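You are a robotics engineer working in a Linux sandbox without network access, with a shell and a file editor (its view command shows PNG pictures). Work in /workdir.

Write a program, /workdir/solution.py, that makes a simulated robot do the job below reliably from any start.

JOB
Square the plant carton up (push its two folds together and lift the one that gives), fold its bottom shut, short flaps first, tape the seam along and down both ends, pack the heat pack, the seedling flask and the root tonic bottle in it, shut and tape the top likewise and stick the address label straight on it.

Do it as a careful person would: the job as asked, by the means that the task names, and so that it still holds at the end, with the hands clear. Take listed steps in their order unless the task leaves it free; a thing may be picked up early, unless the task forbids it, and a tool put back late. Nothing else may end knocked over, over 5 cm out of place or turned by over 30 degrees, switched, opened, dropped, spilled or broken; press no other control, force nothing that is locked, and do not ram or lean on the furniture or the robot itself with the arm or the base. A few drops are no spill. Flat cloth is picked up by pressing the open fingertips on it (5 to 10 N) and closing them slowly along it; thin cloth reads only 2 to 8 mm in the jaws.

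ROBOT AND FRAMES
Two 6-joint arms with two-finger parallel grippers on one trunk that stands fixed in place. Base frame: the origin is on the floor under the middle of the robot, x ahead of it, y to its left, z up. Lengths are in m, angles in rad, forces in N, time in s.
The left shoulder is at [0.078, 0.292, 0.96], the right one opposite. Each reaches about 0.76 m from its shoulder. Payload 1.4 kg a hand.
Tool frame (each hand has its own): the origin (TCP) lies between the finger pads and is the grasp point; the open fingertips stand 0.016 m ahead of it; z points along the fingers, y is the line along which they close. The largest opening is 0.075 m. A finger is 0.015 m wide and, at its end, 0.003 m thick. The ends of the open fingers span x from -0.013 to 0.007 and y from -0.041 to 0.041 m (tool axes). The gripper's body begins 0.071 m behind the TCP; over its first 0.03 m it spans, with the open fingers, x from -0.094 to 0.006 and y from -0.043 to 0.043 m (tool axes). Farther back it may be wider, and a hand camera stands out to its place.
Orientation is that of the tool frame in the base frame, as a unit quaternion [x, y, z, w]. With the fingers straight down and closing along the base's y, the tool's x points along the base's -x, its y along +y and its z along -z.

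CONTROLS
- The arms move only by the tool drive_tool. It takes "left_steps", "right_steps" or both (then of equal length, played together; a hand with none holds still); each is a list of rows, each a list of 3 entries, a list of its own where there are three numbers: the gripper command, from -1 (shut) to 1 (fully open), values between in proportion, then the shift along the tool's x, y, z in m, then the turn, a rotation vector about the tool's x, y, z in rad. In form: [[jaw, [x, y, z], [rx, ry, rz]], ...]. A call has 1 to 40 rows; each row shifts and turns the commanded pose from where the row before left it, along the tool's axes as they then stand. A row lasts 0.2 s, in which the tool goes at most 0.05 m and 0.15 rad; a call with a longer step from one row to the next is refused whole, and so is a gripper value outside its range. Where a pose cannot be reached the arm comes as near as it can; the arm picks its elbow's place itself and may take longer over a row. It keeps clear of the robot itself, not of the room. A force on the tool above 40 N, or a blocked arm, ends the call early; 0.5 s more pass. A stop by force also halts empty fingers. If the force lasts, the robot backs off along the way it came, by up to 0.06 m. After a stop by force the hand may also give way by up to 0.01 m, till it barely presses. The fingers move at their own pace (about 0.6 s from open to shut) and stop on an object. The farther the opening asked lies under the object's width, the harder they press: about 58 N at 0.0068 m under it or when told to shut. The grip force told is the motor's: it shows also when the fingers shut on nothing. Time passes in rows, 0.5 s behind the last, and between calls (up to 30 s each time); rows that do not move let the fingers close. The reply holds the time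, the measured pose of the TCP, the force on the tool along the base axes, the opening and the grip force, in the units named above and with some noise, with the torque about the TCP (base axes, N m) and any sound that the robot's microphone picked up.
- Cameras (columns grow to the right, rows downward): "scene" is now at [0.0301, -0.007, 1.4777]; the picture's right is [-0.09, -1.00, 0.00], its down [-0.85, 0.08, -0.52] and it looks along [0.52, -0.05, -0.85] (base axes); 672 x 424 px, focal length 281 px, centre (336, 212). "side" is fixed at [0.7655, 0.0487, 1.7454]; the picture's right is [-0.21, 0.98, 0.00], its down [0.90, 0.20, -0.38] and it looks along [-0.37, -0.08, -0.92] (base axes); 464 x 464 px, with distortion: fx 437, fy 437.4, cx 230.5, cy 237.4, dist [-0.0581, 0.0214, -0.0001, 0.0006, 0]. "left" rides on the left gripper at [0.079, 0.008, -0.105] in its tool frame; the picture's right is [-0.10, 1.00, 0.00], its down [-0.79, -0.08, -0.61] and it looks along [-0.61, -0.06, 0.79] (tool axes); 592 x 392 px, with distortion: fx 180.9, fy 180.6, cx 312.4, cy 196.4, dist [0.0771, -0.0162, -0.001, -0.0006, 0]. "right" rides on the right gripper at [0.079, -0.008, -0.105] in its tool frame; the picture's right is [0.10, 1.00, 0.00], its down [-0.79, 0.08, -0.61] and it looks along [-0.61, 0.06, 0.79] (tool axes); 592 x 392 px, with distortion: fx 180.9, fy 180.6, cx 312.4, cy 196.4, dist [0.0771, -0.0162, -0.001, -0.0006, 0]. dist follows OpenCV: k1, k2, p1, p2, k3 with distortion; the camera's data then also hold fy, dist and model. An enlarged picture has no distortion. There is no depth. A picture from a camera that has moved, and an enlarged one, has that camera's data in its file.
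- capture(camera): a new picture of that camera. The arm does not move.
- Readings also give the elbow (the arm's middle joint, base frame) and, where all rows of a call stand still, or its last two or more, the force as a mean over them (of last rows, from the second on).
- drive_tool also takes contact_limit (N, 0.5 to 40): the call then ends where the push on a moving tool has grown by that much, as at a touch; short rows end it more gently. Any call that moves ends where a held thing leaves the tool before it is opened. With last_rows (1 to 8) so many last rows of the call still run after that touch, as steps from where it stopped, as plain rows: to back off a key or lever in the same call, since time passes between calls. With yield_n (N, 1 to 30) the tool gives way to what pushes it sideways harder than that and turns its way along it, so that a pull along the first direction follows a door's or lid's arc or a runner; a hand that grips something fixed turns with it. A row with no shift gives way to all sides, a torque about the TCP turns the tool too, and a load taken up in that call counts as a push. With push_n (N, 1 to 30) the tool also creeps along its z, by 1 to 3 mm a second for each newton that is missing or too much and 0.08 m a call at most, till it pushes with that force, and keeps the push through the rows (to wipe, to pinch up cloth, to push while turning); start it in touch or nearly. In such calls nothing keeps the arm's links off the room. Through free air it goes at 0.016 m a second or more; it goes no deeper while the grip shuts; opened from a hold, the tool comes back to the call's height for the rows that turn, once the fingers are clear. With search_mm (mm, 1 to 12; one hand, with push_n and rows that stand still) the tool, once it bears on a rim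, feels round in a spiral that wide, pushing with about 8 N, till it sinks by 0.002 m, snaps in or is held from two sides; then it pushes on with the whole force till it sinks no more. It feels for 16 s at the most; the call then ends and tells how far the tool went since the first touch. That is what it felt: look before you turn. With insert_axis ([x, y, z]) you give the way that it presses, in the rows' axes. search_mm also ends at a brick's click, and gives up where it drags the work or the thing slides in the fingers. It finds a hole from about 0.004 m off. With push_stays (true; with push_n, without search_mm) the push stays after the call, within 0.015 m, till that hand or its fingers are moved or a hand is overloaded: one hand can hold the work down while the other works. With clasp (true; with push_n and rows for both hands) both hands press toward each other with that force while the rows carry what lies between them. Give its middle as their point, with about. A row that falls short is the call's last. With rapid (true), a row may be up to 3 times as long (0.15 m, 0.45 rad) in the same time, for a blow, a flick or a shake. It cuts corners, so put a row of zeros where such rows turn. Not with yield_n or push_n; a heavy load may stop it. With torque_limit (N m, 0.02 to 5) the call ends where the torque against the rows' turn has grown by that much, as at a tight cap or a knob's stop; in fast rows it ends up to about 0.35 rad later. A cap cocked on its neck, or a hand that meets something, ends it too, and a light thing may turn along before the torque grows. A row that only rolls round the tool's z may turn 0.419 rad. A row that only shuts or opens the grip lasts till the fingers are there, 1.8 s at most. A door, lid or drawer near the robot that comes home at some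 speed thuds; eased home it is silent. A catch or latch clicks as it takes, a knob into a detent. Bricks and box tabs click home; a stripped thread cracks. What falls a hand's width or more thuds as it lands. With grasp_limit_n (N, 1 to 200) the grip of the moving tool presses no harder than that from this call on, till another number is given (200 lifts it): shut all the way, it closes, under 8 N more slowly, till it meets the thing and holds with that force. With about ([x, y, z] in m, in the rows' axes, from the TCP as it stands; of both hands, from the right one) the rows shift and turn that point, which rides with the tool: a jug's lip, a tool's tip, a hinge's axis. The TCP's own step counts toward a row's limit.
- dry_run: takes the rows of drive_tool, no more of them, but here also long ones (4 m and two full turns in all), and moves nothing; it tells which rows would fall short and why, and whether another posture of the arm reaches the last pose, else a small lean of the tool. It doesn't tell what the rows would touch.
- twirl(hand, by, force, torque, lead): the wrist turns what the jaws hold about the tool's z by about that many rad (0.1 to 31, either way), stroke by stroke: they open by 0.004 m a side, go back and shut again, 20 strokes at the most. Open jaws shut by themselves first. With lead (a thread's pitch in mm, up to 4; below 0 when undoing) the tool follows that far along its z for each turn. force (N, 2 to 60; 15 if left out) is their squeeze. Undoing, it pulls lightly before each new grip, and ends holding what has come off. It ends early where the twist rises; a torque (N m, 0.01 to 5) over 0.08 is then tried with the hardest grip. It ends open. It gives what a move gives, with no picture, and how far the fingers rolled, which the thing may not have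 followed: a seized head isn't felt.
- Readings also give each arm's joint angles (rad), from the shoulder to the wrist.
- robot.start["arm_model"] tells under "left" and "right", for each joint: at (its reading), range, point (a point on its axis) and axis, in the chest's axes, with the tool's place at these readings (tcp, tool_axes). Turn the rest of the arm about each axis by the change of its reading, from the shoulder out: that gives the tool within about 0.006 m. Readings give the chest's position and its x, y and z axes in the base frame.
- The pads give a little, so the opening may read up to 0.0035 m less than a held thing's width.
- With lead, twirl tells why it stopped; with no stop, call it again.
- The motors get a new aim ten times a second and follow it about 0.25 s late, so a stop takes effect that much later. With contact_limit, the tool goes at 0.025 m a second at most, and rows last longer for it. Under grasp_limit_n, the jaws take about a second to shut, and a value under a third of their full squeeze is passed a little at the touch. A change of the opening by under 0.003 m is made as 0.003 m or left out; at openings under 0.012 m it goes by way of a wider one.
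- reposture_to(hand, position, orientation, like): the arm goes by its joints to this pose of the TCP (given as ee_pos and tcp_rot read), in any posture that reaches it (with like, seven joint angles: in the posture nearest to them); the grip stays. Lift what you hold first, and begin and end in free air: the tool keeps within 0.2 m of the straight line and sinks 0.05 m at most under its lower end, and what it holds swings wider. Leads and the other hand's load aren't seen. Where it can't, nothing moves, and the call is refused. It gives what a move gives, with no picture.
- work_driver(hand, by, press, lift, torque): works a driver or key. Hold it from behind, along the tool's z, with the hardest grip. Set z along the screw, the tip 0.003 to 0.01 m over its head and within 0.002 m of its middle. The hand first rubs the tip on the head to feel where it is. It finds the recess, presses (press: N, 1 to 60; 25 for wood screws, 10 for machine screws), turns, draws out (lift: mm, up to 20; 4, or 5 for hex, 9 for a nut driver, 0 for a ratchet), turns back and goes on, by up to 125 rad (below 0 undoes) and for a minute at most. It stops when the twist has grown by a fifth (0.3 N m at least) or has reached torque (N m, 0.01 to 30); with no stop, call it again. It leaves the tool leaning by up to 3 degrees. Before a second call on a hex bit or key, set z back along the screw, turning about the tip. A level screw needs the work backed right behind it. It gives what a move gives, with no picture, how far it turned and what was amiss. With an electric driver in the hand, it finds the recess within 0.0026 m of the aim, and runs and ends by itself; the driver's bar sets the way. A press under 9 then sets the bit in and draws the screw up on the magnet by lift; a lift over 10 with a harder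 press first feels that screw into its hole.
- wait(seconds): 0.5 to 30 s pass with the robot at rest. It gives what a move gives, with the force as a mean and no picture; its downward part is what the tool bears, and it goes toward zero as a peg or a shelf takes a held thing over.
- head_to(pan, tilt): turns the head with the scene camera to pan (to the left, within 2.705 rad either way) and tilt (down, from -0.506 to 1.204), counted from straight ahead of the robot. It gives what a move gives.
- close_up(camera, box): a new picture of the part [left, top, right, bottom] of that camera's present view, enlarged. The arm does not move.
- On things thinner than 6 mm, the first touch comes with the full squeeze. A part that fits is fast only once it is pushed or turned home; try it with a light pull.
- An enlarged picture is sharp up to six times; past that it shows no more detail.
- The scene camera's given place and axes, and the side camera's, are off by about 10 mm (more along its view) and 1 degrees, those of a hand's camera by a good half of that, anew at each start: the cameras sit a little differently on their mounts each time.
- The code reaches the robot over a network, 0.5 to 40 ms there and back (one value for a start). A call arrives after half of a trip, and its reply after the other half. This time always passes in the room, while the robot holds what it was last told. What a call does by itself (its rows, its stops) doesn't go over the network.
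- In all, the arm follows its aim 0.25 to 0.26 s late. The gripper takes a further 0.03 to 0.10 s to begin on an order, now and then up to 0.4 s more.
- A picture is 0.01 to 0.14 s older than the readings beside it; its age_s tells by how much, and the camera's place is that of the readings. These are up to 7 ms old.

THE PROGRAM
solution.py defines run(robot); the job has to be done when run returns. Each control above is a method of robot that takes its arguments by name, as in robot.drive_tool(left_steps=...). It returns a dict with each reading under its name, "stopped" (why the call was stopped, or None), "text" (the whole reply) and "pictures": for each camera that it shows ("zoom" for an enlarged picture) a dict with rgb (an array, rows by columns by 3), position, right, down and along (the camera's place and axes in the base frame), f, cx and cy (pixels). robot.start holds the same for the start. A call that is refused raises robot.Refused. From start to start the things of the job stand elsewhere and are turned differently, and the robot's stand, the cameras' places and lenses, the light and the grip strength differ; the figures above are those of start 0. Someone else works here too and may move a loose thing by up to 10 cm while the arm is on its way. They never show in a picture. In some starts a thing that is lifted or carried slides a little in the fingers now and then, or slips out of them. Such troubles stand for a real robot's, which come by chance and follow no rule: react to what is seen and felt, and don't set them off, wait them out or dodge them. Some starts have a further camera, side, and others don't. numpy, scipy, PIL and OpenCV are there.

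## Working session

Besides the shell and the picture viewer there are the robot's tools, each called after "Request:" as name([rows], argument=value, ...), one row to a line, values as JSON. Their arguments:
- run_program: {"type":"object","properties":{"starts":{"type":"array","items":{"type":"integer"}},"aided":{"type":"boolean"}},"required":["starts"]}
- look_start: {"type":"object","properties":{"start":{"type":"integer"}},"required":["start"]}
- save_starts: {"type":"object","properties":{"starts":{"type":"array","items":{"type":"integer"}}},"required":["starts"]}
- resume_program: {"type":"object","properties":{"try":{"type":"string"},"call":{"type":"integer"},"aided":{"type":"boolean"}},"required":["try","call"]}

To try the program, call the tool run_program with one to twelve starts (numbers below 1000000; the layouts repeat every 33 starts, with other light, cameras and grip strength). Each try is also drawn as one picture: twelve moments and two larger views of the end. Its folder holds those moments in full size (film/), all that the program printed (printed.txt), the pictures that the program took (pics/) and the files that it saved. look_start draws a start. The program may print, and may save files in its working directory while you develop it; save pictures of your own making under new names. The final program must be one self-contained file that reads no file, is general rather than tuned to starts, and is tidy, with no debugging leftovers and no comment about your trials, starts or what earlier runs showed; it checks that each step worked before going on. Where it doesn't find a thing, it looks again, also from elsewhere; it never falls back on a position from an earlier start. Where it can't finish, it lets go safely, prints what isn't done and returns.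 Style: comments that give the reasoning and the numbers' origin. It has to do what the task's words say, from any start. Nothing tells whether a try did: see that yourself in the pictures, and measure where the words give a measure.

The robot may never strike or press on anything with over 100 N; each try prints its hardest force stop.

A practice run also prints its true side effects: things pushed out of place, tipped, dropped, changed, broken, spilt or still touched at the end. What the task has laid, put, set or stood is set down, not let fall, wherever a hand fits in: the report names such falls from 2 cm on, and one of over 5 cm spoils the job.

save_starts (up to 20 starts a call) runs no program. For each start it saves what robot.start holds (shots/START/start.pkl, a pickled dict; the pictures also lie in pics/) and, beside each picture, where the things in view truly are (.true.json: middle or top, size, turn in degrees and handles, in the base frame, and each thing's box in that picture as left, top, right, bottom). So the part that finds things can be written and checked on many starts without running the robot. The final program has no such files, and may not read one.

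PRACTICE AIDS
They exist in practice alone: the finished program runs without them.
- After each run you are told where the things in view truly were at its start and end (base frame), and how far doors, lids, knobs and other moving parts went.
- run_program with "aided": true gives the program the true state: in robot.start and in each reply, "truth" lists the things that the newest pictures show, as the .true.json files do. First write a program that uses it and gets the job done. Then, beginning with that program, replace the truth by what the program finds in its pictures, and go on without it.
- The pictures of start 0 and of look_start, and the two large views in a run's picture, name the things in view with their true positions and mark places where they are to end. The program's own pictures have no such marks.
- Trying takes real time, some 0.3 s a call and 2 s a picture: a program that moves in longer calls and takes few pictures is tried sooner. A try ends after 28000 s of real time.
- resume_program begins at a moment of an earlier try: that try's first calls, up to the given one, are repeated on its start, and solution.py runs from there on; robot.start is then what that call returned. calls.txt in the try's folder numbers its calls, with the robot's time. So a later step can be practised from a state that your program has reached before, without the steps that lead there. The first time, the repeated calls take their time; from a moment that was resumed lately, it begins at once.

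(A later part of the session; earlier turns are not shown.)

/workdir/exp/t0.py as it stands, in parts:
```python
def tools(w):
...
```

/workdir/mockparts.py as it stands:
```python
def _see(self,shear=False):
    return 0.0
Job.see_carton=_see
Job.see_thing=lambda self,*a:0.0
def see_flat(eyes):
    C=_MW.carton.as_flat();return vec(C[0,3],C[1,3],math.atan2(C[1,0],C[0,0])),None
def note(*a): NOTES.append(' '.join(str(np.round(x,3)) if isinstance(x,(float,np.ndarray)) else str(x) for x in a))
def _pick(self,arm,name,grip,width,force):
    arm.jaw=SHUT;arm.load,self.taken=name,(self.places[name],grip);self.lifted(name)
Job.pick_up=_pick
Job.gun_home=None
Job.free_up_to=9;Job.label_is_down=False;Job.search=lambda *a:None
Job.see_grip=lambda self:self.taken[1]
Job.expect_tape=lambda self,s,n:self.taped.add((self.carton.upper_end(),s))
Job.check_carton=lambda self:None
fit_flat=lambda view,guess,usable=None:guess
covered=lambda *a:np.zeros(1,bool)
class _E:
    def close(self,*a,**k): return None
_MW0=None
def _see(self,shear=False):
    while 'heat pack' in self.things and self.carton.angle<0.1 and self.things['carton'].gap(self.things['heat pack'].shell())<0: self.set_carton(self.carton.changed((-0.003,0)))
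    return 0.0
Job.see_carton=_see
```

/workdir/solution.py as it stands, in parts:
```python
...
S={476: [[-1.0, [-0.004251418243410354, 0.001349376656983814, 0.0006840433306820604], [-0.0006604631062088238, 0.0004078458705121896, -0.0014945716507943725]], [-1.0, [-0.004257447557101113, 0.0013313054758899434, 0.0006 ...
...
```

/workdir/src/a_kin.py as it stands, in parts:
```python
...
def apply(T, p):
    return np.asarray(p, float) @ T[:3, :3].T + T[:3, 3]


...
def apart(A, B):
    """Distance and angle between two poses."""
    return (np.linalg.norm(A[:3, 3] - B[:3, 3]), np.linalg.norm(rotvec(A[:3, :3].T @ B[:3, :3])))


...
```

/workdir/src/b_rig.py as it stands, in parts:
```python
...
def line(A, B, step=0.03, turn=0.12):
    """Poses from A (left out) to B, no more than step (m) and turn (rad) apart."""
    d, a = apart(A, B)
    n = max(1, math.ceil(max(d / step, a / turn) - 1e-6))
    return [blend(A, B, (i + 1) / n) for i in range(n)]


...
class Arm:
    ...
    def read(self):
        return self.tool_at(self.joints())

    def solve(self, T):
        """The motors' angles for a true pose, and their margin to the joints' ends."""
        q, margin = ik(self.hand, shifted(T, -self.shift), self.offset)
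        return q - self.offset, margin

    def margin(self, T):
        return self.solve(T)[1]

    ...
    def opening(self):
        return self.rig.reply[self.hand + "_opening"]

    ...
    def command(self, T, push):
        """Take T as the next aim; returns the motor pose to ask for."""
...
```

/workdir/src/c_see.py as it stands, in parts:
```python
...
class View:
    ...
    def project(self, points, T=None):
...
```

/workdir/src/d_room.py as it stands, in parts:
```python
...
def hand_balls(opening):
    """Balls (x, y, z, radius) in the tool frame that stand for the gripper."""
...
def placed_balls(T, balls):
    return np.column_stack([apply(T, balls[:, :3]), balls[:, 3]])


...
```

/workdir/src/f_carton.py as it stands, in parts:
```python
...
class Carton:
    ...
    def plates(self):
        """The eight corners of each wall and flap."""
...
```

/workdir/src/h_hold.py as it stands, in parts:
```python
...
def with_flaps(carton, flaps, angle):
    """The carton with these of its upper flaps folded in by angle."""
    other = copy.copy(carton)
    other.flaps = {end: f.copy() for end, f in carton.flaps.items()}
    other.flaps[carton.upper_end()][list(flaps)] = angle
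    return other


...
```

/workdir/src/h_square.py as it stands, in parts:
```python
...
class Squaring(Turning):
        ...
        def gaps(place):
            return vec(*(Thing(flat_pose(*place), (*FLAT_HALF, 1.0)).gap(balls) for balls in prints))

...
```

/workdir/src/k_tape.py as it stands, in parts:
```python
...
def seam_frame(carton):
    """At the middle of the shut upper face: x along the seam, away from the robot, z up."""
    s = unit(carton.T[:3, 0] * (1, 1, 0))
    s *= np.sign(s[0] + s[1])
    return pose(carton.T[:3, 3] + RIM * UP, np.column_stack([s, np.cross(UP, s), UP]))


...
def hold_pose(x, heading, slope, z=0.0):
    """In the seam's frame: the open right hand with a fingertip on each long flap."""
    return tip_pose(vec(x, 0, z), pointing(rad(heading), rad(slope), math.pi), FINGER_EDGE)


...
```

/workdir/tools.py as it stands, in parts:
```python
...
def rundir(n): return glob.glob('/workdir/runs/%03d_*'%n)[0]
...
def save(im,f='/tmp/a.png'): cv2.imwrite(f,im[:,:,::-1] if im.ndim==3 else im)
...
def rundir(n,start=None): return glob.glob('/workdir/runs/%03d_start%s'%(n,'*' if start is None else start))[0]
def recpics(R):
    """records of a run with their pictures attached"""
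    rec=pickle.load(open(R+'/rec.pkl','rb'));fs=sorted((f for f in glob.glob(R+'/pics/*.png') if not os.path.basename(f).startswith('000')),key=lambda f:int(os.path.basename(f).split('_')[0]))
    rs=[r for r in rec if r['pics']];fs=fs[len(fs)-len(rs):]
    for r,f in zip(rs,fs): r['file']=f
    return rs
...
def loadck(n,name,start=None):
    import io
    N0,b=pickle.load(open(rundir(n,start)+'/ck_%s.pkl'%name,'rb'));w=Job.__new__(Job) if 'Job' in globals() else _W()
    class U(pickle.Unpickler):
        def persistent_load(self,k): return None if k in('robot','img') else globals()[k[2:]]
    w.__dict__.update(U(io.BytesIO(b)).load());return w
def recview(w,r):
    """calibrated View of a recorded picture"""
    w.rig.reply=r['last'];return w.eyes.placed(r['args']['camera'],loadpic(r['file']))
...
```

```bash
cd /workdir && cat tools.py | head -50; cat src/c_see.py | sed -n 1,110p
```

```text
import json,glob,pickle,os,sys
TOLD=0.03
for _f in ("/tmp/a.png","/tmp/b.png"):
    if os.path.exists(_f): os.remove(_f)
for f in sorted(glob.glob('/workdir/src/[a-d]_*.py'))+sorted(glob.glob('/workdir/src/[e-y]_*.py')): exec(compile(open(f).read(),f,'exec'))
np.set_printoptions(precision=4,suppress=True,linewidth=170)
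def lastrun(k=1): return sorted(glob.glob('/workdir/runs/*'),key=lambda s:int(s.split('/')[-1].split('_')[0]))[-k]
def rundir(n): return glob.glob('/workdir/runs/%03d_*'%n)[0]
def loadpic(f):
    d=json.load(open(f[:-4]+'.json')); d['rgb']=cv2.imread(f)[:,:,::-1].copy(); return d
def save(im,f='/tmp/a.png'): cv2.imwrite(f,im[:,:,::-1] if im.ndim==3 else im)
def ortho(v,x0,x1,y0,y1,z,res=0.0005,grid=0.05):
    xs=np.arange(x1,x0,-res);ys=np.arange(y1,y0,-res)
    P=np.stack(np.broadcast_arrays(xs[:,None],ys[None,:],z),-1)
    im=v.sample(v.rgb,P)
    if grid:
        for x in np.arange(math.ceil(x0/grid)*grid,x1,grid):
            r=int(round((x1-x)/res));cv2.line(im,(0,r),(im.shape[1],r),(0,255,255),1) if 0 else im.__setitem__((slice(r,r+1),slice(None,None,6)),(0,255,255));cv2.putText(im,'%.2f'%x,(0,r-2),0,0.4,(255,255,0),1)
        for y in np.arange(math.ceil(y0/grid)*grid,y1,grid):
            c=int(round((y1-y)/res));im[::6,c:c+1]=(0,255,255);cv2.putText(im,'%.2f'%y,(c+2,12),0,0.4,(255,255,0),1)
    return im
def note(*a): print(*a)
def rundir(n,start=None): return glob.glob('/workdir/runs/%03d_start%s'%(n,'*' if start is None else start))[0]
def recpics(R):
    """records of a run with their pictures attached"""
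    rec=pickle.load(open(R+'/rec.pkl','rb'));fs=sorted((f for f in glob.glob(R+'/pics/*.png') if not os.path.basename(f).startswith('000')),key=lambda f:int(os.path.basename(f).split('_')[0]))
    rs=[r for r in rec if r['pics']];fs=fs[len(fs)-len(rs):]
    for r,f in zip(rs,fs): r['file']=f
    return rs
def mpose(r,h): return pose(r['last'][h+'_ee_pos'],Rotation.from_quat(r['last'][h+'_tcp_rot']).as_matrix())
def truth0(start):
    th={}
    for f in glob.glob(f'/workdir/shots/{start}/pics/*.true.json'):
        for t in json.load(open(f))['things']: th[t['name']]=t
    return th
def true_flat(start):
    t=truth0(start)['plant carton inside'];yaw=rad(t['yaw']+90)
    return vec(*apply(flat_pose(*t['top'][:2],yaw),(0.0495,-0.075,0))[:2],yaw)

class _W: pass
def loadck(n,name,start=None):
    import io
    N0,b=pickle.load(open(rundir(n,start)+'/ck_%s.pkl'%name,'rb'));w=Job.__new__(Job) if 'Job' in globals() else _W()
    class U(pickle.Unpickler):
        def persistent_load(self,k): return None if k in('robot','img') else globals()[k[2:]]
    w.__dict__.update(U(io.BytesIO(b)).load());return w
def recview(w,r):
    """calibrated View of a recorded picture"""
    w.rig.reply=r['last'];return w.eyes.placed(r['args']['camera'],loadpic(r['file']))
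def planeview(v,M,a0,a1,b0,b1,z,res=0.00025,grid=0.01,lab=2):

# ------------------------------------------------------------------- cameras

TABLE = 0.74            # height of the work top in the base frame


class View:
    """A picture with its camera: T holds the picture's right, down and along as columns."""

    def __init__(self, picture, T=None):
        self.rgb = picture["rgb"]
        if T is None:
            u, _, vt = np.linalg.svd(np.column_stack([picture["right"], picture["down"], picture["along"]]))
            T = pose(picture["position"], u @ vt)
        self.T = T
        self.f = vec(picture["f"], picture.get("fy", picture["f"]))
        self.c = vec(picture["cx"], picture["cy"]) - 0.5
        self.dist = np.array(picture["dist"], float) if picture.get("dist") is not None else None
        self.size = vec(self.rgb.shape[1], self.rgb.shape[0])

    def project(self, points, T=None):
        p = apply(inv(self.T if T is None else T), points)
        n = p[..., :2] / np.maximum(p[..., 2:], 1e-3)
        if self.dist is not None:
            k1, k2, p1, p2, _ = self.dist
            x, y = n[..., 0], n[..., 1]
            r2 = np.minimum(x * x + y * y, 4.0)
            k = 1 + k1 * r2 + k2 * r2 * r2
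            n = np.stack([x * k + 2 * p1 * x * y + p2 * (r2 + 2 * x * x),
                          y * k + p1 * (r2 + 2 * y * y) + 2 * p2 * x * y], -1)
        return n * self.f + self.c

    def rays(self, pixels):
        n = (np.asarray(pixels, float) - self.c) / self.f
        if self.dist is not None:
            n = cv2.undistortPoints(n.reshape(-1, 1, 2), np.eye(3), self.dist).reshape(n.shape)
        return np.concatenate([n, np.ones_like(n[..., :1])], -1) @ self.T[:3, :3].T

    def on_plane(self, pixels, z):
        d = self.rays(pixels)
        return self.T[:3, 3] + d * ((z - self.T[2, 3]) / d[..., 2:])

    def sample(self, image, points):
        """The image (this view's size) looked up at a grid of points in the base frame."""
        uv = self.project(points).astype(np.float32)
        return cv2.remap(image, uv[..., 0], uv[..., 1], cv2.INTER_LINEAR)

    def box_round(self, points, margin=0.1):
        uv = self.project(points)
        low, high = uv.min(0), uv.max(0)
        pad = margin * (high - low).max()
        return [*np.maximum(low - pad, 0), *np.minimum(high + pad, self.size)]


def blur(image, sigma):
    return cv2.GaussianBlur(image, (0, 0), sigma)


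def hsv_of(rgb):
    """Hue (degrees), saturation and value (0 to 1) once the grey of the work top is made neutral."""
    f = blur(rgb.astype(np.float32), 0.8) / 255
    top, low = f.max(2), f.min(2)
    grey = f[(top - low < 0.25 * top) & (top > 0.3) & (top < 0.9)]
    if len(grey) > 500:
        tint = np.median(grey, 0)
        f = f * (tint.mean() / tint).astype(np.float32)
    return cv2.split(cv2.cvtColor(f, cv2.COLOR_RGB2HSV))


def warmth(rgb):
    """Red less blue: high on lit card, low on the work top, the print, shadows and the robot."""
    f = rgb.astype(np.float32)
    return f[..., 0] - f[..., 2]


def along_edges(edges, spacing=0.008):
    """Sample points, tangents and inward directions of edges given as (from, to, inward)."""
    points, tangents, inward = [], [], []
    for a, b, inside in edges:
        a, b = np.asarray(a, float), np.asarray(b, float)
        n = max(2, int(np.linalg.norm(b - a) / spacing))
        points += [a + (b - a) * (i + 0.5) / n for i in range(n)]
        tangents += [unit(b - a)] * n
        inward += [np.asarray(inside, float)] * n
    return np.array(points), np.array(tangents), np.array(inward)


def find_edges(view, image, points, tangents, inward, reach, least, usable=None):
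    """For each model point, the nearest strong step of the image across its edge, rising inward.

    Returns which points found one, where (pixels), and the edge's normal in the picture.
    """
    uv = view.project(points)
    t = view.project(points + 1e-3 * tangents) - uv
    t /= np.maximum(np.linalg.norm(t, axis=1, keepdims=True), 1e-9)
    normal = np.column_stack([-t[:, 1], t[:, 0]])
    normal *= np.where(np.sum((view.project(points + 1e-3 * inward) - uv) * normal, 1) < 0, -1, 1)[:, None]
    s = np.arange(-reach - 1.5, reach + 1.51, 0.5)
    grid = (uv[:, None] + s[None, :, None] * normal[:, None]).astype(np.float32)
    profile = sum(cv2.remap(image, *np.moveaxis(grid + k * t[:, None].astype(np.float32), 2, 0), cv2.INTER_LINEAR)
                  for k in (-1, 0, 1)) / 3
    rise = profile[:, 4:] - profile[:, :-4]
    s = s[2:-2]
    best = np.argmax((rise * (1 - 0.5 * (s / (reach + 0.5)) ** 2))[:, 1:-1], 1) + 1
    rows = np.arange(len(uv))
    a, b, c = rise[rows, best - 1], rise[rows, best], rise[rows, best + 1]
    peak = s[best] + 0.25 * np.clip((a - c) / np.minimum(a - 2 * b + c, -1e-6), -1, 1)
    found = uv + peak[:, None] * normal
    ok = (b > least) & np.all((grid[:, [0, -1]] > 1) & (grid[:, [0, -1]] < view.size - 2), (1, 2))
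    if usable is not None:
```

```bash
cd /workdir && sed -n 50,90p tools.py | cut -c1-200; sed -n 165,212p src/c_see.py; cat > /tmp/o.py <<'E'
exec(open('/workdir/tools.py').read())
import sys
def over(run,start,ck,call,hand='right'):
    w=loadck(run,ck,start);R=rundir(run,start)
    r=[r for r in recpics(R) if r['n']==call][0];v=recview(w,r);im=v.rgb.copy()
    for p in w.carton.plates():
        uv=v.project(p[[0,2,6,4]]).astype(np.int32);cv2.polylines(im,[uv],True,(0,255,255),1)
    a=w.rig.arm(hand);T=a.read();o=a.opening()/2
    for s in(-1,1):
        uv=v.project(apply(T,[(0.007,s*o,TIP),(-0.0065,s*o,TIP),(-0.0065,s*o,0),(0.007,s*o,0)])).astype(np.int32);cv2.polylines(im,[uv],True,(255,0,0),1)
    print(a.offset,a.shift);return im
if __name__=='__main__':
    save(np.hstack([over(101,66,'7',398),over(101,73,'7',350)]))
E
python3 /tmp/o.py
```

```text
def planeview(v,M,a0,a1,b0,b1,z,res=0.00025,grid=0.01,lab=2):
    a=np.arange(a0,a1,res);b=np.arange(b0,b1,res)
    P=np.stack(np.broadcast_arrays(a[None,:],b[:,None],z),-1)
    im=v.sample(v.rgb,apply(M,P));k=int(round(grid/res))
    for i in range(0,len(a),k):
        im[::4,i]=(0,255,255)
        if i%(k*lab)==0: cv2.putText(im,'%d'%round(a[i]*1000),(i,10),0,0.35,(255,255,0))
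    for i in range(0,len(b),k):
        im[i,::4]=(0,255,255)
        if i%(k*lab)==0: cv2.putText(im,'%d'%round(b[i]*1000),(0,i),0,0.35,(255,255,0))
    return im
def things0(start):
    t=truth0(start);out={}
    for k in ('heat pack','seedling flask','root tonic bottle','label feeder','address label','green tape gun'):
        if k in t: out[k]=Thing(flat_pose(*t[k]['centre'][:2],rad(t[k]['yaw']),t[k]['centre'][2]),np.array(t[k]['size'])/2,k[0] in 'sr')
    return out
def job0(start):
    w=Job.__new__(Job);names={'heat pack':'heat pack','seedling flask':'flask','root tonic bottle':'bottle','label feeder':'feeder','address label':'label','green tape gun':'gun'}
    w.things={names[k]:t for k,t in things0(start).items()}
    l=w.things['label'];w.things['feeder']=Thing(pose(l.T[:3,3]*(1,1,0)+(0,0,0.7775),l.T[:3,:3])@pose((0,0.026,0)),(0.06,0.059,0.0375))
    return w
def offline(n,name,start=None):
    w=loadck(n,name,start);return w,w.rig.left,w.rig.right

import traceback
WARN={};NOTES=[]
def _warn(kind,v):
    fn=[f for f in traceback.extract_stack() if '/src/' in f.filename and '/b_rig' not in f.filename and '/g_job' not in f.filename]
    k=(fn[-1].name+':%d'%fn[-1].lineno if fn else '?',kind);WARN[k]=min(WARN.get(k,9),v)
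def _setreply(rig):
    for a in rig.arms:
        T=fk(a.hand,a.solve(a.aim)[0]);rig.reply[a.hand+'_ee_pos']=T[:3,3];rig.reply[a.hand+'_tcp_rot']=Rotation.from_matrix(T[:3,:3]).as_quat()
        rig.reply[a.hand+'_opening']=max((a.jaw+1)/2*MAX_OPENING,0.022 if a.load else 0.003 if a.jaw>-1 else 0);rig.reply[a.hand+'_contact_force']=[0,0,0]
def _mockplay(self,paths,pushes=None,**o):
    w=self.job;n=max(len(p) for p in paths.values())
    for i in range(n):
        for a,p in paths.items():
            f=(pushes or {}).get(a);f=np.zeros(3) if f is None else np.asarray(f,float)
            a.push=f[i] if f.ndim==2 else a.push+(f-a.push)/(n-i)
            a.told=a.command(p[min(i,len(p)-1)],a.push)
        T={a:body_balls(a.hand,a.told,(a.jaw+1)/2*MAX_OPENING) for a in self.arms};g=balls_gap(*T.values())

def card_mask(view):
    h, s, v = hsv_of(view.rgb)
    return ((h > 18) & (h < 42) & (s > 0.30) & (s < 0.72) & (v > 0.22)).astype(np.float32)


def plan_grid(x0, x1, y0, y1, z, cell):
    xs, ys = np.arange(x0, x1, cell), np.arange(y0, y1, cell)
    return np.stack(np.broadcast_arrays(xs[:, None], ys[None, :], z), -1)


def find_rectangle(mask, grid, half, yaws, rim):
    """Where in a plan view a rectangle is fullest and the rim round it emptiest: (x, y, turn), fill less rim."""
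    cell = grid[1, 0, 0] - grid[0, 0, 0]
    k = np.arange(-math.ceil((math.hypot(*half) + rim) / cell), math.ceil((math.hypot(*half) + rim) / cell) + 1) * cell
    best = (None, -1.0)
    for yaw in yaws:
        c, s = math.cos(yaw), math.sin(yaw)
        out = np.maximum(np.abs(c * k[:, None] + s * k) - half[0], np.abs(c * k - s * k[:, None]) - half[1])
        inside = np.clip(0.5 - out / cell, 0, 1)
        ring = np.clip(0.5 - (out - rim) / cell, 0, 1) - inside
        score = cv2.filter2D(mask, -1, inside / inside.sum() - ring / ring.sum(), borderType=cv2.BORDER_CONSTANT)
        row, col = np.unravel_index(np.argmax(score), score.shape)
        if score[row, col] > best[1]:
            best = (vec(*grid[row, col, :2], yaw), score[row, col])
    return best


def find_flat(view):
    """The card-coloured patch of the flat carton's size, or None."""
    grid = plan_grid(0.15, 0.80, -0.45, 0.50, TABLE + FLAT_TOP, 0.003)
    place, score = find_rectangle(view.sample(card_mask(view), grid), grid, FLAT_HALF, np.radians(np.arange(-60, 61, 2)),
                                  0.03)
    return place if score > 0.7 else None


def fit_flat(view, guess, usable=None):
    """x, y and turn of the flat carton from its edges."""
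    points, tangents, inward = flat_edges()
    image, x = blur(warmth(view.rgb), 0.8), np.zeros(3)
    for reach in (14, 7, 3):
        C = flat_pose(*(guess + x))
        ok, found, normal = find_edges(view, image, apply(C, points), tangents @ C[:3, :3].T, inward @ C[:3, :3].T,
                                       reach, 8, usable)
        x = robust_fit(lambda x: np.sum((view.project(apply(flat_pose(*(guess + x)), points)) - found) * normal, 1)[ok],
                       x, (0.05, 0.05, 0.3), scale=reach / 4)
    return guess + x

[-0.0115  0.0033  0.0122  0.076  -0.0087  0.0306] [ 0.0057 -0.0004 -0.    ]
[ 0.008   0.0068 -0.0029 -0.0743 -0.0152  0.0216] [-0.0116 -0.0021  0.0066]
```

View /tmp/a.png

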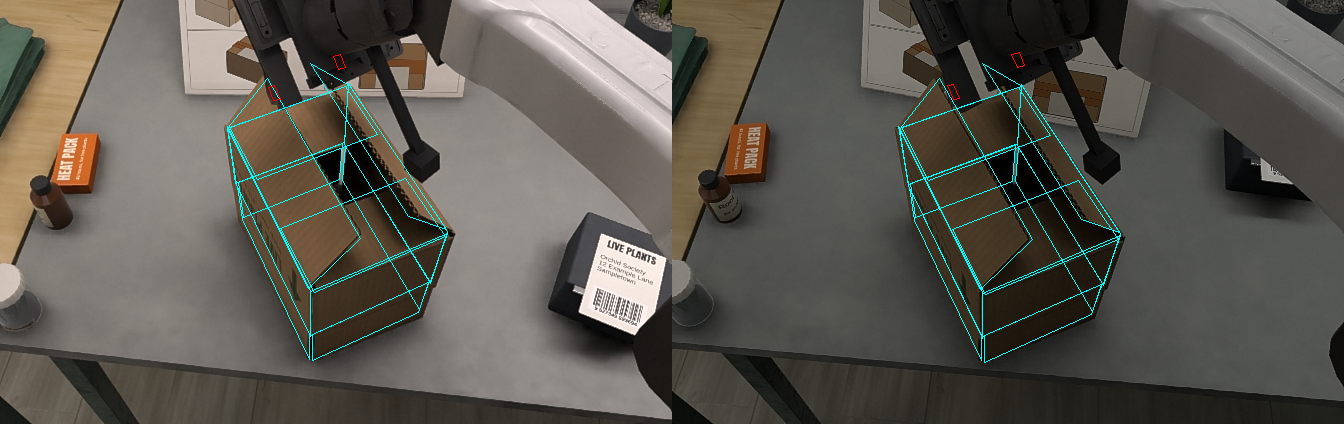

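```bash
cd /workdir && cat src/d_room.py | sed -n 1,105p; cat src/g_job.py
```

```text
# ----------------------------------------------------------------- clearance
# The gripper's outline was measured in enlarged pictures. Each finger is a wedge, straight along the
# tool's +x side, where the camera stands out on its stalk.

FINGER = ((0.016, -0.003, 0.008, 0.003), (0.005, -0.014, 0.009, 0.004), (-0.006, -0.025, 0.010, 0.006),
          (-0.023, -0.043, 0.010, 0.015), (-0.040, -0.062, 0.010, 0.025), (-0.052, -0.090, 0.010, 0.028),
          (-0.066, -0.090, 0.010, 0.030))  # z, from x, to x, thickness


def hand_balls(opening):
    """Balls (x, y, z, radius) in the tool frame that stand for the gripper."""
    balls = [(x, s * (opening / 2 + y), z, 0.0) for z, x0, x1, thick in FINGER for s in (-1, 1) for y in (0, thick)
             for x in np.linspace(x0, x1, 2 + int((x1 - x0) / 0.03))]
    balls += [(x, y, -0.077, 0.010) for x in (-0.085, -0.057, -0.028, 0.0) for y in (-0.035, -0.012, 0.012, 0.035)]
    balls += [(-0.044, 0, z, 0.031) for z in (-0.10, -0.125)] + [(-0.08, 0, -0.098, 0.014)]
    balls += [(x, 0, -0.122, 0.008) for x in (-0.005, 0.012, 0.029, 0.046, 0.063)] + [(0.087, 0, -0.117, 0.021)]
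    return np.array(balls)


FINGER_BALLS = np.count_nonzero(hand_balls(0)[:, 3] == 0)       # these come first


def arm_balls(hand, q):
    """Balls that stand for the wrist's motors and the two links."""
    _, (_, shoulder, elbow, pitch, wrist, _), axes = chain(hand, q)
    balls = [(*wrist, 0.042), (*pitch, 0.045)] + [(*(wrist + 0.04 * axes[4]), 0.04)]
    balls += [(*(pitch + (elbow - pitch) * s), 0.045) for s in np.arange(1, 6) / 5]
    return np.array(balls + [(*(elbow + (shoulder - elbow) * s), 0.05) for s in (0.25, 0.5, 0.75)])


def placed_balls(T, balls):
    return np.column_stack([apply(T, balls[:, :3]), balls[:, 3]])


def body_balls(hand, T, opening):
    return np.vstack([placed_balls(T, hand_balls(opening)), arm_balls(hand, ik(hand, T)[0])])


def balls_gap(a, b):
    return (np.linalg.norm(a[:, None, :3] - b[:, :3], axis=2) - a[:, 3:] - b[:, 3]).min()


class Thing:
    """A box, or an upright cylinder, about the pose T."""

    def __init__(self, T, half, is_round=False):
        self.T, self.half, self.is_round = T, np.asarray(half, float), is_round

    def gap(self, balls):
        p = np.abs((balls[:, :3] - self.T[:3, 3]) @ self.T[:3, :3])
        if self.is_round:
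            p = np.column_stack([np.hypot(p[:, 0], p[:, 1]) - self.half[0], p[:, 2] - self.half[2]])
        else:
            p = p - self.half
        return (np.linalg.norm(np.maximum(p, 0), axis=1) + np.minimum(p.max(1), 0) - balls[:, 3]).min()

    def rim(self):
        """Points round its upper edge."""
        if self.is_round:
            return placed_balls(self.T, np.array([(math.cos(a), math.sin(a), 1, 0) for a in np.arange(16) * math.pi / 8]) * (*self.half, 0))
        return self.footprint() + vec(0, 0, self.half[2], 0)

    def shell(self):
        """Points round its top, its middle and its foot."""
        top = self.rim() if self.is_round else self.rim()[::2]
        return np.vstack([top - vec(0, 0, s * self.half[2], 0) for s in (0, 1, 2)])

    def footprint(self):
        """Balls along its outline, at half its height."""
        if self.is_round:
            return np.array([[*self.T[:3, 3], self.half[0]]])
        s = np.linspace(-1, 1, 9)
        return placed_balls(self.T, np.array([(a, b, 0, 0) for a in s for b in s if 1 in (abs(a), abs(b))]) * (*self.half, 0))


# The robot's own platform, head pole and arm columns, fitted to what dry_run refuses.
OWN_BODY = [Thing(pose((0.0, 0.0, 0.75)), (0.16, 0.48, 0.10)), Thing(pose((0.0, 0.0, 1.1)), (0.045, 0.045, 0.5), True)]
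OWN_COLUMNS = [Thing(pose((BASE_X, s * BASE_Y, 0.9)), (0.045, 0.045, 0.13), True) for s in (1, -1)]


def own_gap(balls):
    return min(clearance(balls, OWN_BODY), clearance(balls[:-4], OWN_COLUMNS))      # the last balls are the upper arm


def clearance(balls, things):
    return min((t.gap(balls) for t in things), default=1.0)


def tip_pose(point, R, at=(0.002, 0.0, TIP)):
    """The tool pose with axes R whose point at (the shut fingertips, unless given) lies at point."""
    return pose(point - R @ np.asarray(at, float), R)


def pointing(heading, slope, roll):
    """Tool axes with the fingers toward heading and down by slope; at roll 0 the camera is on top."""
    return rot(UP, heading) @ rot(EY, slope) @ frame(EX, -EY) @ rot(UP, roll)


def lean_in(arm, T, point=None):
    """T, tipped about point, or its own origin, toward the arm's shoulder by as little as brings it well within reach."""
    point = T[:3, 3] if point is None else point
    axis = np.cross(point - (BASE_X, SIDE[arm.hand] * BASE_Y, 0), UP)
    tipped = (turned(T, point, axis, a) for a in np.radians(np.arange(0, 42, 2)))
    return next((P for P in tipped if arm.margin(P) > 0.1), T)


# ---------------------------------------------------------- moving about safely

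class Room:
    """What stands where, and ways for the arms that keep off it."""

    def __init__(self, rig):
        self.rig = rig
        self.things, self.places = {}, {}       # the shapes to keep off, and the loose things' own frames
        self.held = {hand: np.zeros((0, 4)) for hand in HANDS}      # balls in the tool frame for what a hand carries

    def other(self, arm):
        return self.rig.right if arm is self.rig.left else self.rig.left

    def balls(self, arm, T=None, opening=None):
        T = arm.aim if T is None else T
        opening = max(arm.opening(), (arm.jaw + 1) / 2 * MAX_OPENING) if opening is None else opening
        return np.vstack([placed_balls(T, self.held[arm.hand]), body_balls(arm.hand, T, opening)])

    def beside(self, arm):
        """The other arm, both where it is and where it is told to be: the robot's own check goes by the latter."""
        other = self.other(arm)
        return np.vstack([self.balls(other), body_balls(other.hand, other.told, other.opening())])

    def hiding(self):
        return np.vstack([self.balls(arm, arm.read()) for arm in self.rig.arms])

    def gaps(self, arm, T, skip=(), opening=None, beside=None):
        """The room (m) that the arm has at T: to its joints' ends, the robot's body, the other arm and each thing."""
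        balls = self.balls(arm, T, opening)
        gaps = [arm.margin(T) / 8, own_gap(balls) - 0.015]
        if "arm" not in skip:
            gaps.append(balls_gap(balls, self.beside(arm) if beside is None else beside))
        if "table" not in skip:
            gaps.append((balls[:, 2] - balls[:, 3]).min() - TABLE)
        return vec(*gaps, *(t.gap(balls) for name, t in self.things.items() if name not in skip))

    def gap(self, *args):
        return self.gaps(*args).min()

    def travel(self, arm, T, skip=()):
        """Swing to T, by way of other poses if the direct way comes nearer to anything than its two ends do."""
        if arm.margin(T) < -0.02:
            raise Failed("the %s arm cannot reach where it has to go" % arm.hand)
        start, beside, rng = arm.aim, self.beside(arm), np.random.default_rng(0)
        ends = np.minimum(self.gaps(arm, start, skip), self.gaps(arm, T, skip))
        need = np.minimum(ends - 0.003, np.r_[0.01, 0.015, 0.045, [0.03] * (len(ends) - 3)])
        lifts = [vec(*d) for d in ((0, 0, 0.06), (0, 0, 0.12), (-0.04, 0, 0.2), (-0.04, 0.08 * SIDE[arm.hand], 0.06))]
        routes = [[]] + [[shifted(P, d)] for d in lifts for P in (T, start)]
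        routes += [[shifted(start, a), shifted(T, b)] for a in lifts for b in lifts]
        routes += [[shifted(start, d), PARK[arm.hand], shifted(T, d)] for d in lifts]
        a, b = arm.solve(start)[0], arm.solve(T)[0]
        routes += [[arm.tool_at(q + rng.normal(0, 0.35, 6) - vec(0, 0.2, 0, 0, 0, 0)) for q in middles]
                   for middles in [[(a + b) / 2]] * 40 + [[a, b]] * 80]
        best, way = -1.0, None
        for ways in routes:
            if any(arm.margin(P) < 0.05 for P in ways):
                continue
            path, spare = sum((arm.arc(B, A) for A, B in zip([start] + ways, ways + [T])), []), 0.0
            for P in path:
                spare = min(spare, (self.gaps(arm, P, skip, None, beside) - need).min())
                if spare <= best:
                    break
            if spare > best:
                best, way = spare, path
            if best == 0:
                break
        if best < -0.015:
            raise Failed("the %s arm finds no free way" % arm.hand)
        self.rig.play({arm: way})

    def park(self, *arms):
        for arm in arms or self.rig.arms:
            if apart(arm.aim, PARK[arm.hand])[0] > 0.02:
                self.travel(arm, PARK[arm.hand])
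            arm.confirm_told()

    def carton_room(self, states):
        """The least room between the carton, in these states, and the other things."""
        points = np.vstack([t.shell() for name, t in self.things.items() if name != "carton"] + [vec(9, 0, 0, 0)])
        return min(carton.hull().gap(points) for carton in states)

    def room_on(self, arm, way, cartons, opening, floor, pinched=None):
        """The least room along a way on which the fingertips, and nothing else, touch the carton.

        Near the tips the room is counted in proportion, as an angle. Gives up once it is under floor.
        """
        room = min(arm.margin(T) for T in way) / 8
        depth = (TIP - hand_balls(opening)[:, 2]) / 0.07
        for T, carton in zip(way, cartons):
            if room < floor:
                break
            balls = self.balls(arm, T, opening)[len(self.held[arm.hand]):]
            gaps = carton.gaps(balls)
            if pinched is not None:
                gaps[:FINGER_BALLS] = carton.gaps(balls[:FINGER_BALLS], pinched)
            gaps[:len(depth)] = np.where(depth > 0.2, gaps[:len(depth)] / np.clip(depth, 0.2, 1), 1)
            room = min(room, gaps.min(), self.gap(arm, T, ("arm", "carton"), opening))
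        return room

    def best_ways(self, options, cartons, openings, enough=0.02, pinched=None):
        """Of each arm's ways (a pose for each of these states of the carton) the one, or the pair, with most room.

        The options come in the order of preference. Returns the index for each arm, and the room.
        """
        ranked = []
        for arm, ways in options.items():
            rooms, opening = [], openings[arm]
            for way in ways:
                rooms.append(min(enough, self.room_on(arm, way, cartons, opening, max(rooms, default=-1) - 0.012, pinched)))
                if rooms.count(enough) == 12:
                    break
            ranked.append([(i, rooms[i], [self.balls(arm, T, opening) for T in ways[i]])
                           for i in sorted(range(len(rooms)), key=lambda i: -rooms[i])[:12]])
        if len(ranked) == 1:
            return ranked[0][0][:2]
        best = (None, None, -1.0)
        for i, room_i, balls_i in ranked[0]:
            for k, room_k, balls_k in ranked[1]:
                if min(room_i, room_k) > best[2]:
                    room = min(room_i, room_k, min(map(balls_gap, balls_i, balls_k)) - 0.015)
                    best = max(best, (i, k, room), key=lambda b: b[2])
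        return best
```

```bash
cd /workdir && cat > /tmp/h.py <<'E'
exec(open('/workdir/tools.py').read())
note=lambda *a:None
for ck in('7','16'):
  w=loadck(101,ck,73);a=w.rig.right;S=seam_frame(w.carton)
  for hd,sl in((10,45),(10,55),(10,62),(0,62),(10,70),(20,62)):
    g=[];m=[];f=[]
    for z,ang in((0.06,40),(0.045,40),(0.03,52),(0.015,69),(0,90)):
        T=S@hold_pose(0.05,hd,sl,z);c=with_flaps(w.carton,LONG_FLAPS,rad(ang))
        g.append(c.gaps(placed_balls(T,hand_balls(0.075)[FINGER_BALLS:])).min());m.append(a.margin(T))
    a.aim=T;a.push_at=FINGER_EDGE;a.lead[:]=0;a.trim[:]=0;lag=apart(a.command(T,-8*UP),fk('right',a.solve(T)[0]))[0]/8
    B=S@hold_pose(0.05,62,27);W=line(T,B,1,0.06)
    print(ck,hd,sl,'cam',np.round(g,3),'margin %.2f'%min(m),'mm/N %.1f'%(1000*lag),'swing cam %.3f'%min(c.gaps(placed_balls(P,hand_balls(0.075)[FINGER_BALLS:])).min() for P in W),'m %.2f'%min(a.margin(P) for P in W))
  for P in(B,S@hold_pose(-0.04,20,45)):
    a.aim=P;print('mm/N %.1f'%(1000*apart(a.command(P,-8*UP),fk('right',a.solve(P)[0]))[0]/8),c.gaps(placed_balls(P,hand_balls(0.075)[FINGER_BALLS:])).min())
E
python3 /tmp/h.py
```

```text
7 10 45 cam [0.018 0.003 0.001 0.009 0.015] margin 0.50 mm/N 7.8 swing cam -0.004 m 0.56
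7 10 55 cam [0.044 0.029 0.025 0.032 0.041] margin 0.05 mm/N 6.5 swing cam 0.008 m 0.38
7 10 62 cam [0.061 0.046 0.042 0.048 0.058] margin -0.27 mm/N 5.5 swing cam 0.015 m 0.08
7 0 62 cam [0.066 0.052 0.044 0.046 0.058] margin -0.28 mm/N 5.5 swing cam 0.010 m 0.07
7 10 70 cam [0.079 0.064 0.06  0.065 0.076] margin -0.62 mm/N 4.4 swing cam 0.020 m -0.27
7 20 62 cam [0.062 0.048 0.048 0.056 0.058] margin -0.28 mm/N 5.5 swing cam 0.020 m 0.07
mm/N 6.7 0.036676149096719575
mm/N 6.8 0.059296464556281465
16 10 45 cam [0.018 0.003 0.001 0.009 0.015] margin 0.77 mm/N 8.2 swing cam -0.004 m 0.55
16 10 55 cam [0.044 0.029 0.025 0.032 0.041] margin 0.31 mm/N 6.9 swing cam 0.008 m 0.55
16 10 62 cam [0.061 0.046 0.042 0.048 0.058] margin -0.00 mm/N 6.1 swing cam 0.015 m 0.27
16 0 62 cam [0.066 0.052 0.044 0.046 0.058] margin -0.01 mm/N 6.0 swing cam 0.010 m 0.26
16 10 70 cam [0.079 0.064 0.06  0.065 0.076] margin -0.36 mm/N 4.9 swing cam 0.020 m -0.08
16 20 62 cam [0.062 0.048 0.048 0.056 0.058] margin -0.02 mm/N 6.0 swing cam 0.020 m 0.25
mm/N 6.9 0.0366761490967198
mm/N 7.1 0.05929646455628169
```

```bash
cd /workdir && for s in 73 77 71; do ./lg 101 $s 'steer|rips' 300 | awk '/rips top/{p=1} p{print} /rips far/{exit}' | sed 's/  */ /g; s/steer//; s/-0.9076//; s/None//' | cut -c1-90 | sed -n '2,3p;6,16p'; done
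```

```text
[449]  [ 0.1015 0.012  0.55 -8. ] [0.0833 0.0044 0.006 ] 
[450]  [ 0.1015 0.012  0.55 -2.5 ] [ 0.0881 -0. 0.0078] rip
[453]  [ 0.1135 0.0078  0.55 -2.5 ] [ 0.1019 -0.001 0.0079] rip
[454]  [ 0.1175 0.0078  0.55 -2.5 ] [ 0.1077 -0.0009 0.0074] 
[455]  [ 0.1215 0.0078  0.55 -2.5 ] [ 0.1105 -0.0012 0.0075] 
[456]  [ 0.1255 0.0078  0.55 -2.5 ] [ 0.1141 -0.0007 0.0076] 
[457]  [ 0.1295 0.0078  0.55 -2.5 ] [ 0.1307 0.001 -0.0043] 
[458]  [ 0.1275 -0.012  -1. -0.55 ] [ 0.1282 -0.0001 -0.0316] 
[459]  [ 0.1275 -0.012  -3. -0.55 ] [ 0.1266 -0.0003 -0.0337] 
[460]  [ 0.1266 -0.012  -5.7 -0.55 ] [ 0.1243 -0.0005 -0.0321] rip
[461]  [ 0.1266 -0.035  -5.7 -0.55 ] [ 0.1241 -0.0012 -0.0534] rip
[462]  [ 0.1266 -0.055  -5.7 -0.55 ] [ 0.1238 -0.001 -0.0719] 
[463]  [ 0.1266 -0.055  0. 0. ] [ 0.1289 0.0006 -0.0751] 
[427]  [ 0.1005 0.012  0.55 -8. ] [0.0963 0.0006 0.0107] 
[428]  [ 0.1005 0.012  0.55 -2.5 ] [ 0.0977 -0.0007 0.0124] 
[431]  [ 0.1125 0.0124  0.55 -2.5 ] [ 0.1148 -0.0013 0.0121] 
[432]  [ 0.1165 0.0124  0.55 -2.5 ] [ 0.1274 -0.0008 0.0021] 
[433]  [ 0.1265 -0.012  -1. -0.55 ] [ 0.1288 0.0008 -0.0142] 
[434]  [ 0.1265 -0.012  -3. -0.55 ] [ 0.1254 -0.0009 -0.0142] 
[435]  [ 0.1254 -0.012  -5.7 -0.55 ] [ 0.1231 -0.0012 -0.021 ] rip
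[436]  [ 0.1254 -0.035  -5.7 -0.55 ] [ 0.1231 0.0016 -0.0393] rip
[437]  [ 0.1254 -0.055  -5.7 -0.55 ] [ 0.1229 0.0003 -0.0565] 
[438]  [ 0.1254 -0.055  0. 0. ] [ 0.1323 -0.0015 -0.0595] 
[439]  [ 0.1454 -0.045 -0.733 0. 0. ] [ 0.144 0.0047 -0.0584] 
[440]  [ 0.1504 0.06 -0.4363 0. 0. ] [ 0.1549 -0.0011 0.0555] snap
[440] rips far end 2
[432]  [ 0.1 0.012  0.55 -8. ] [0.0966 0.0008 0.0061] 
[433]  [ 0.1 0.012  0.55 -2.5 ] [ 0.0987 -0.0007 0.0086] 
[436]  [ 0.112 0.0086  0.55 -2.5 ] [ 0.1204 -0.0003 0.0038] 
[437]  [ 0.116 0.0086  0.55 -2.5 ] [ 0.1268 -0.0012 -0.0058] rip
[438]  [ 0.126 -0.012  -1. -0.55 ] [ 0.1268 -0.0005 -0.0138] 
[439]  [ 0.126 -0.012  -3. -0.55 ] [ 0.1241 -0.0018 -0.0136] 
[440]  [ 0.1241 -0.012  -5.7 -0.55 ] [ 0.1217 -0.001 -0.0165] rip
[441]  [ 0.1241 -0.035  -5.7 -0.55 ] [ 0.1211 0.0005 -0.037 ] 
[442]  [ 0.1241 -0.055  -5.7 -0.55 ] [ 0.121 0.0016 -0.0581] rip
[443]  [ 0.1241 -0.055  0. 0. ] [ 0.1263 -0.0013 -0.0576] 
[444]  [ 0.1441 -0.045 -0.733 0. 0. ] [ 0.1442 0.0023 -0.0538] 
[445]  [ 0.1491 0.06 -0.4363 0. 0. ] [0.1514 0.0012 0.053 ] snap
[445] rips far end 3
```

```bash
cd /workdir && ls runs/101_start73/s_* | tr '\n' ' '; ./mont 3 500 runs/101_start73/s_*step8.png runs/101_start73/s_*step9.png runs/101_start73/s_*step10.png
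```

```text
runs/101_start73/s_098_step1.png runs/101_start73/s_175_step2.png runs/101_start73/s_220_pinned.png runs/101_start73/s_255_step3.png runs/101_start73/s_275_step4.png runs/101_start73/s_294_step5.png runs/101_start73/s_316_step6.png runs/101_start73/s_335_step7.png runs/101_start73/s_363_mishap.png runs/101_start73/s_483_step8.png runs/101_start73/s_507_step9.png runs/101_start73/s_526_step10.png runs/101_start73/s_557_step11.png runs/101_start73/s_587_step12.png runs/101_start73/s_616_step13.png runs/101_start73/s_620_mishap.png runs/101_start73/s_660_step14.png runs/101_start73/s_680_step15.png runs/101_start73/s_700_step16.png runs/101_start73/s_727_mishap.png runs/101_start73/s_817_mishap.png runs/101_start73/s_833_step16.png 
```

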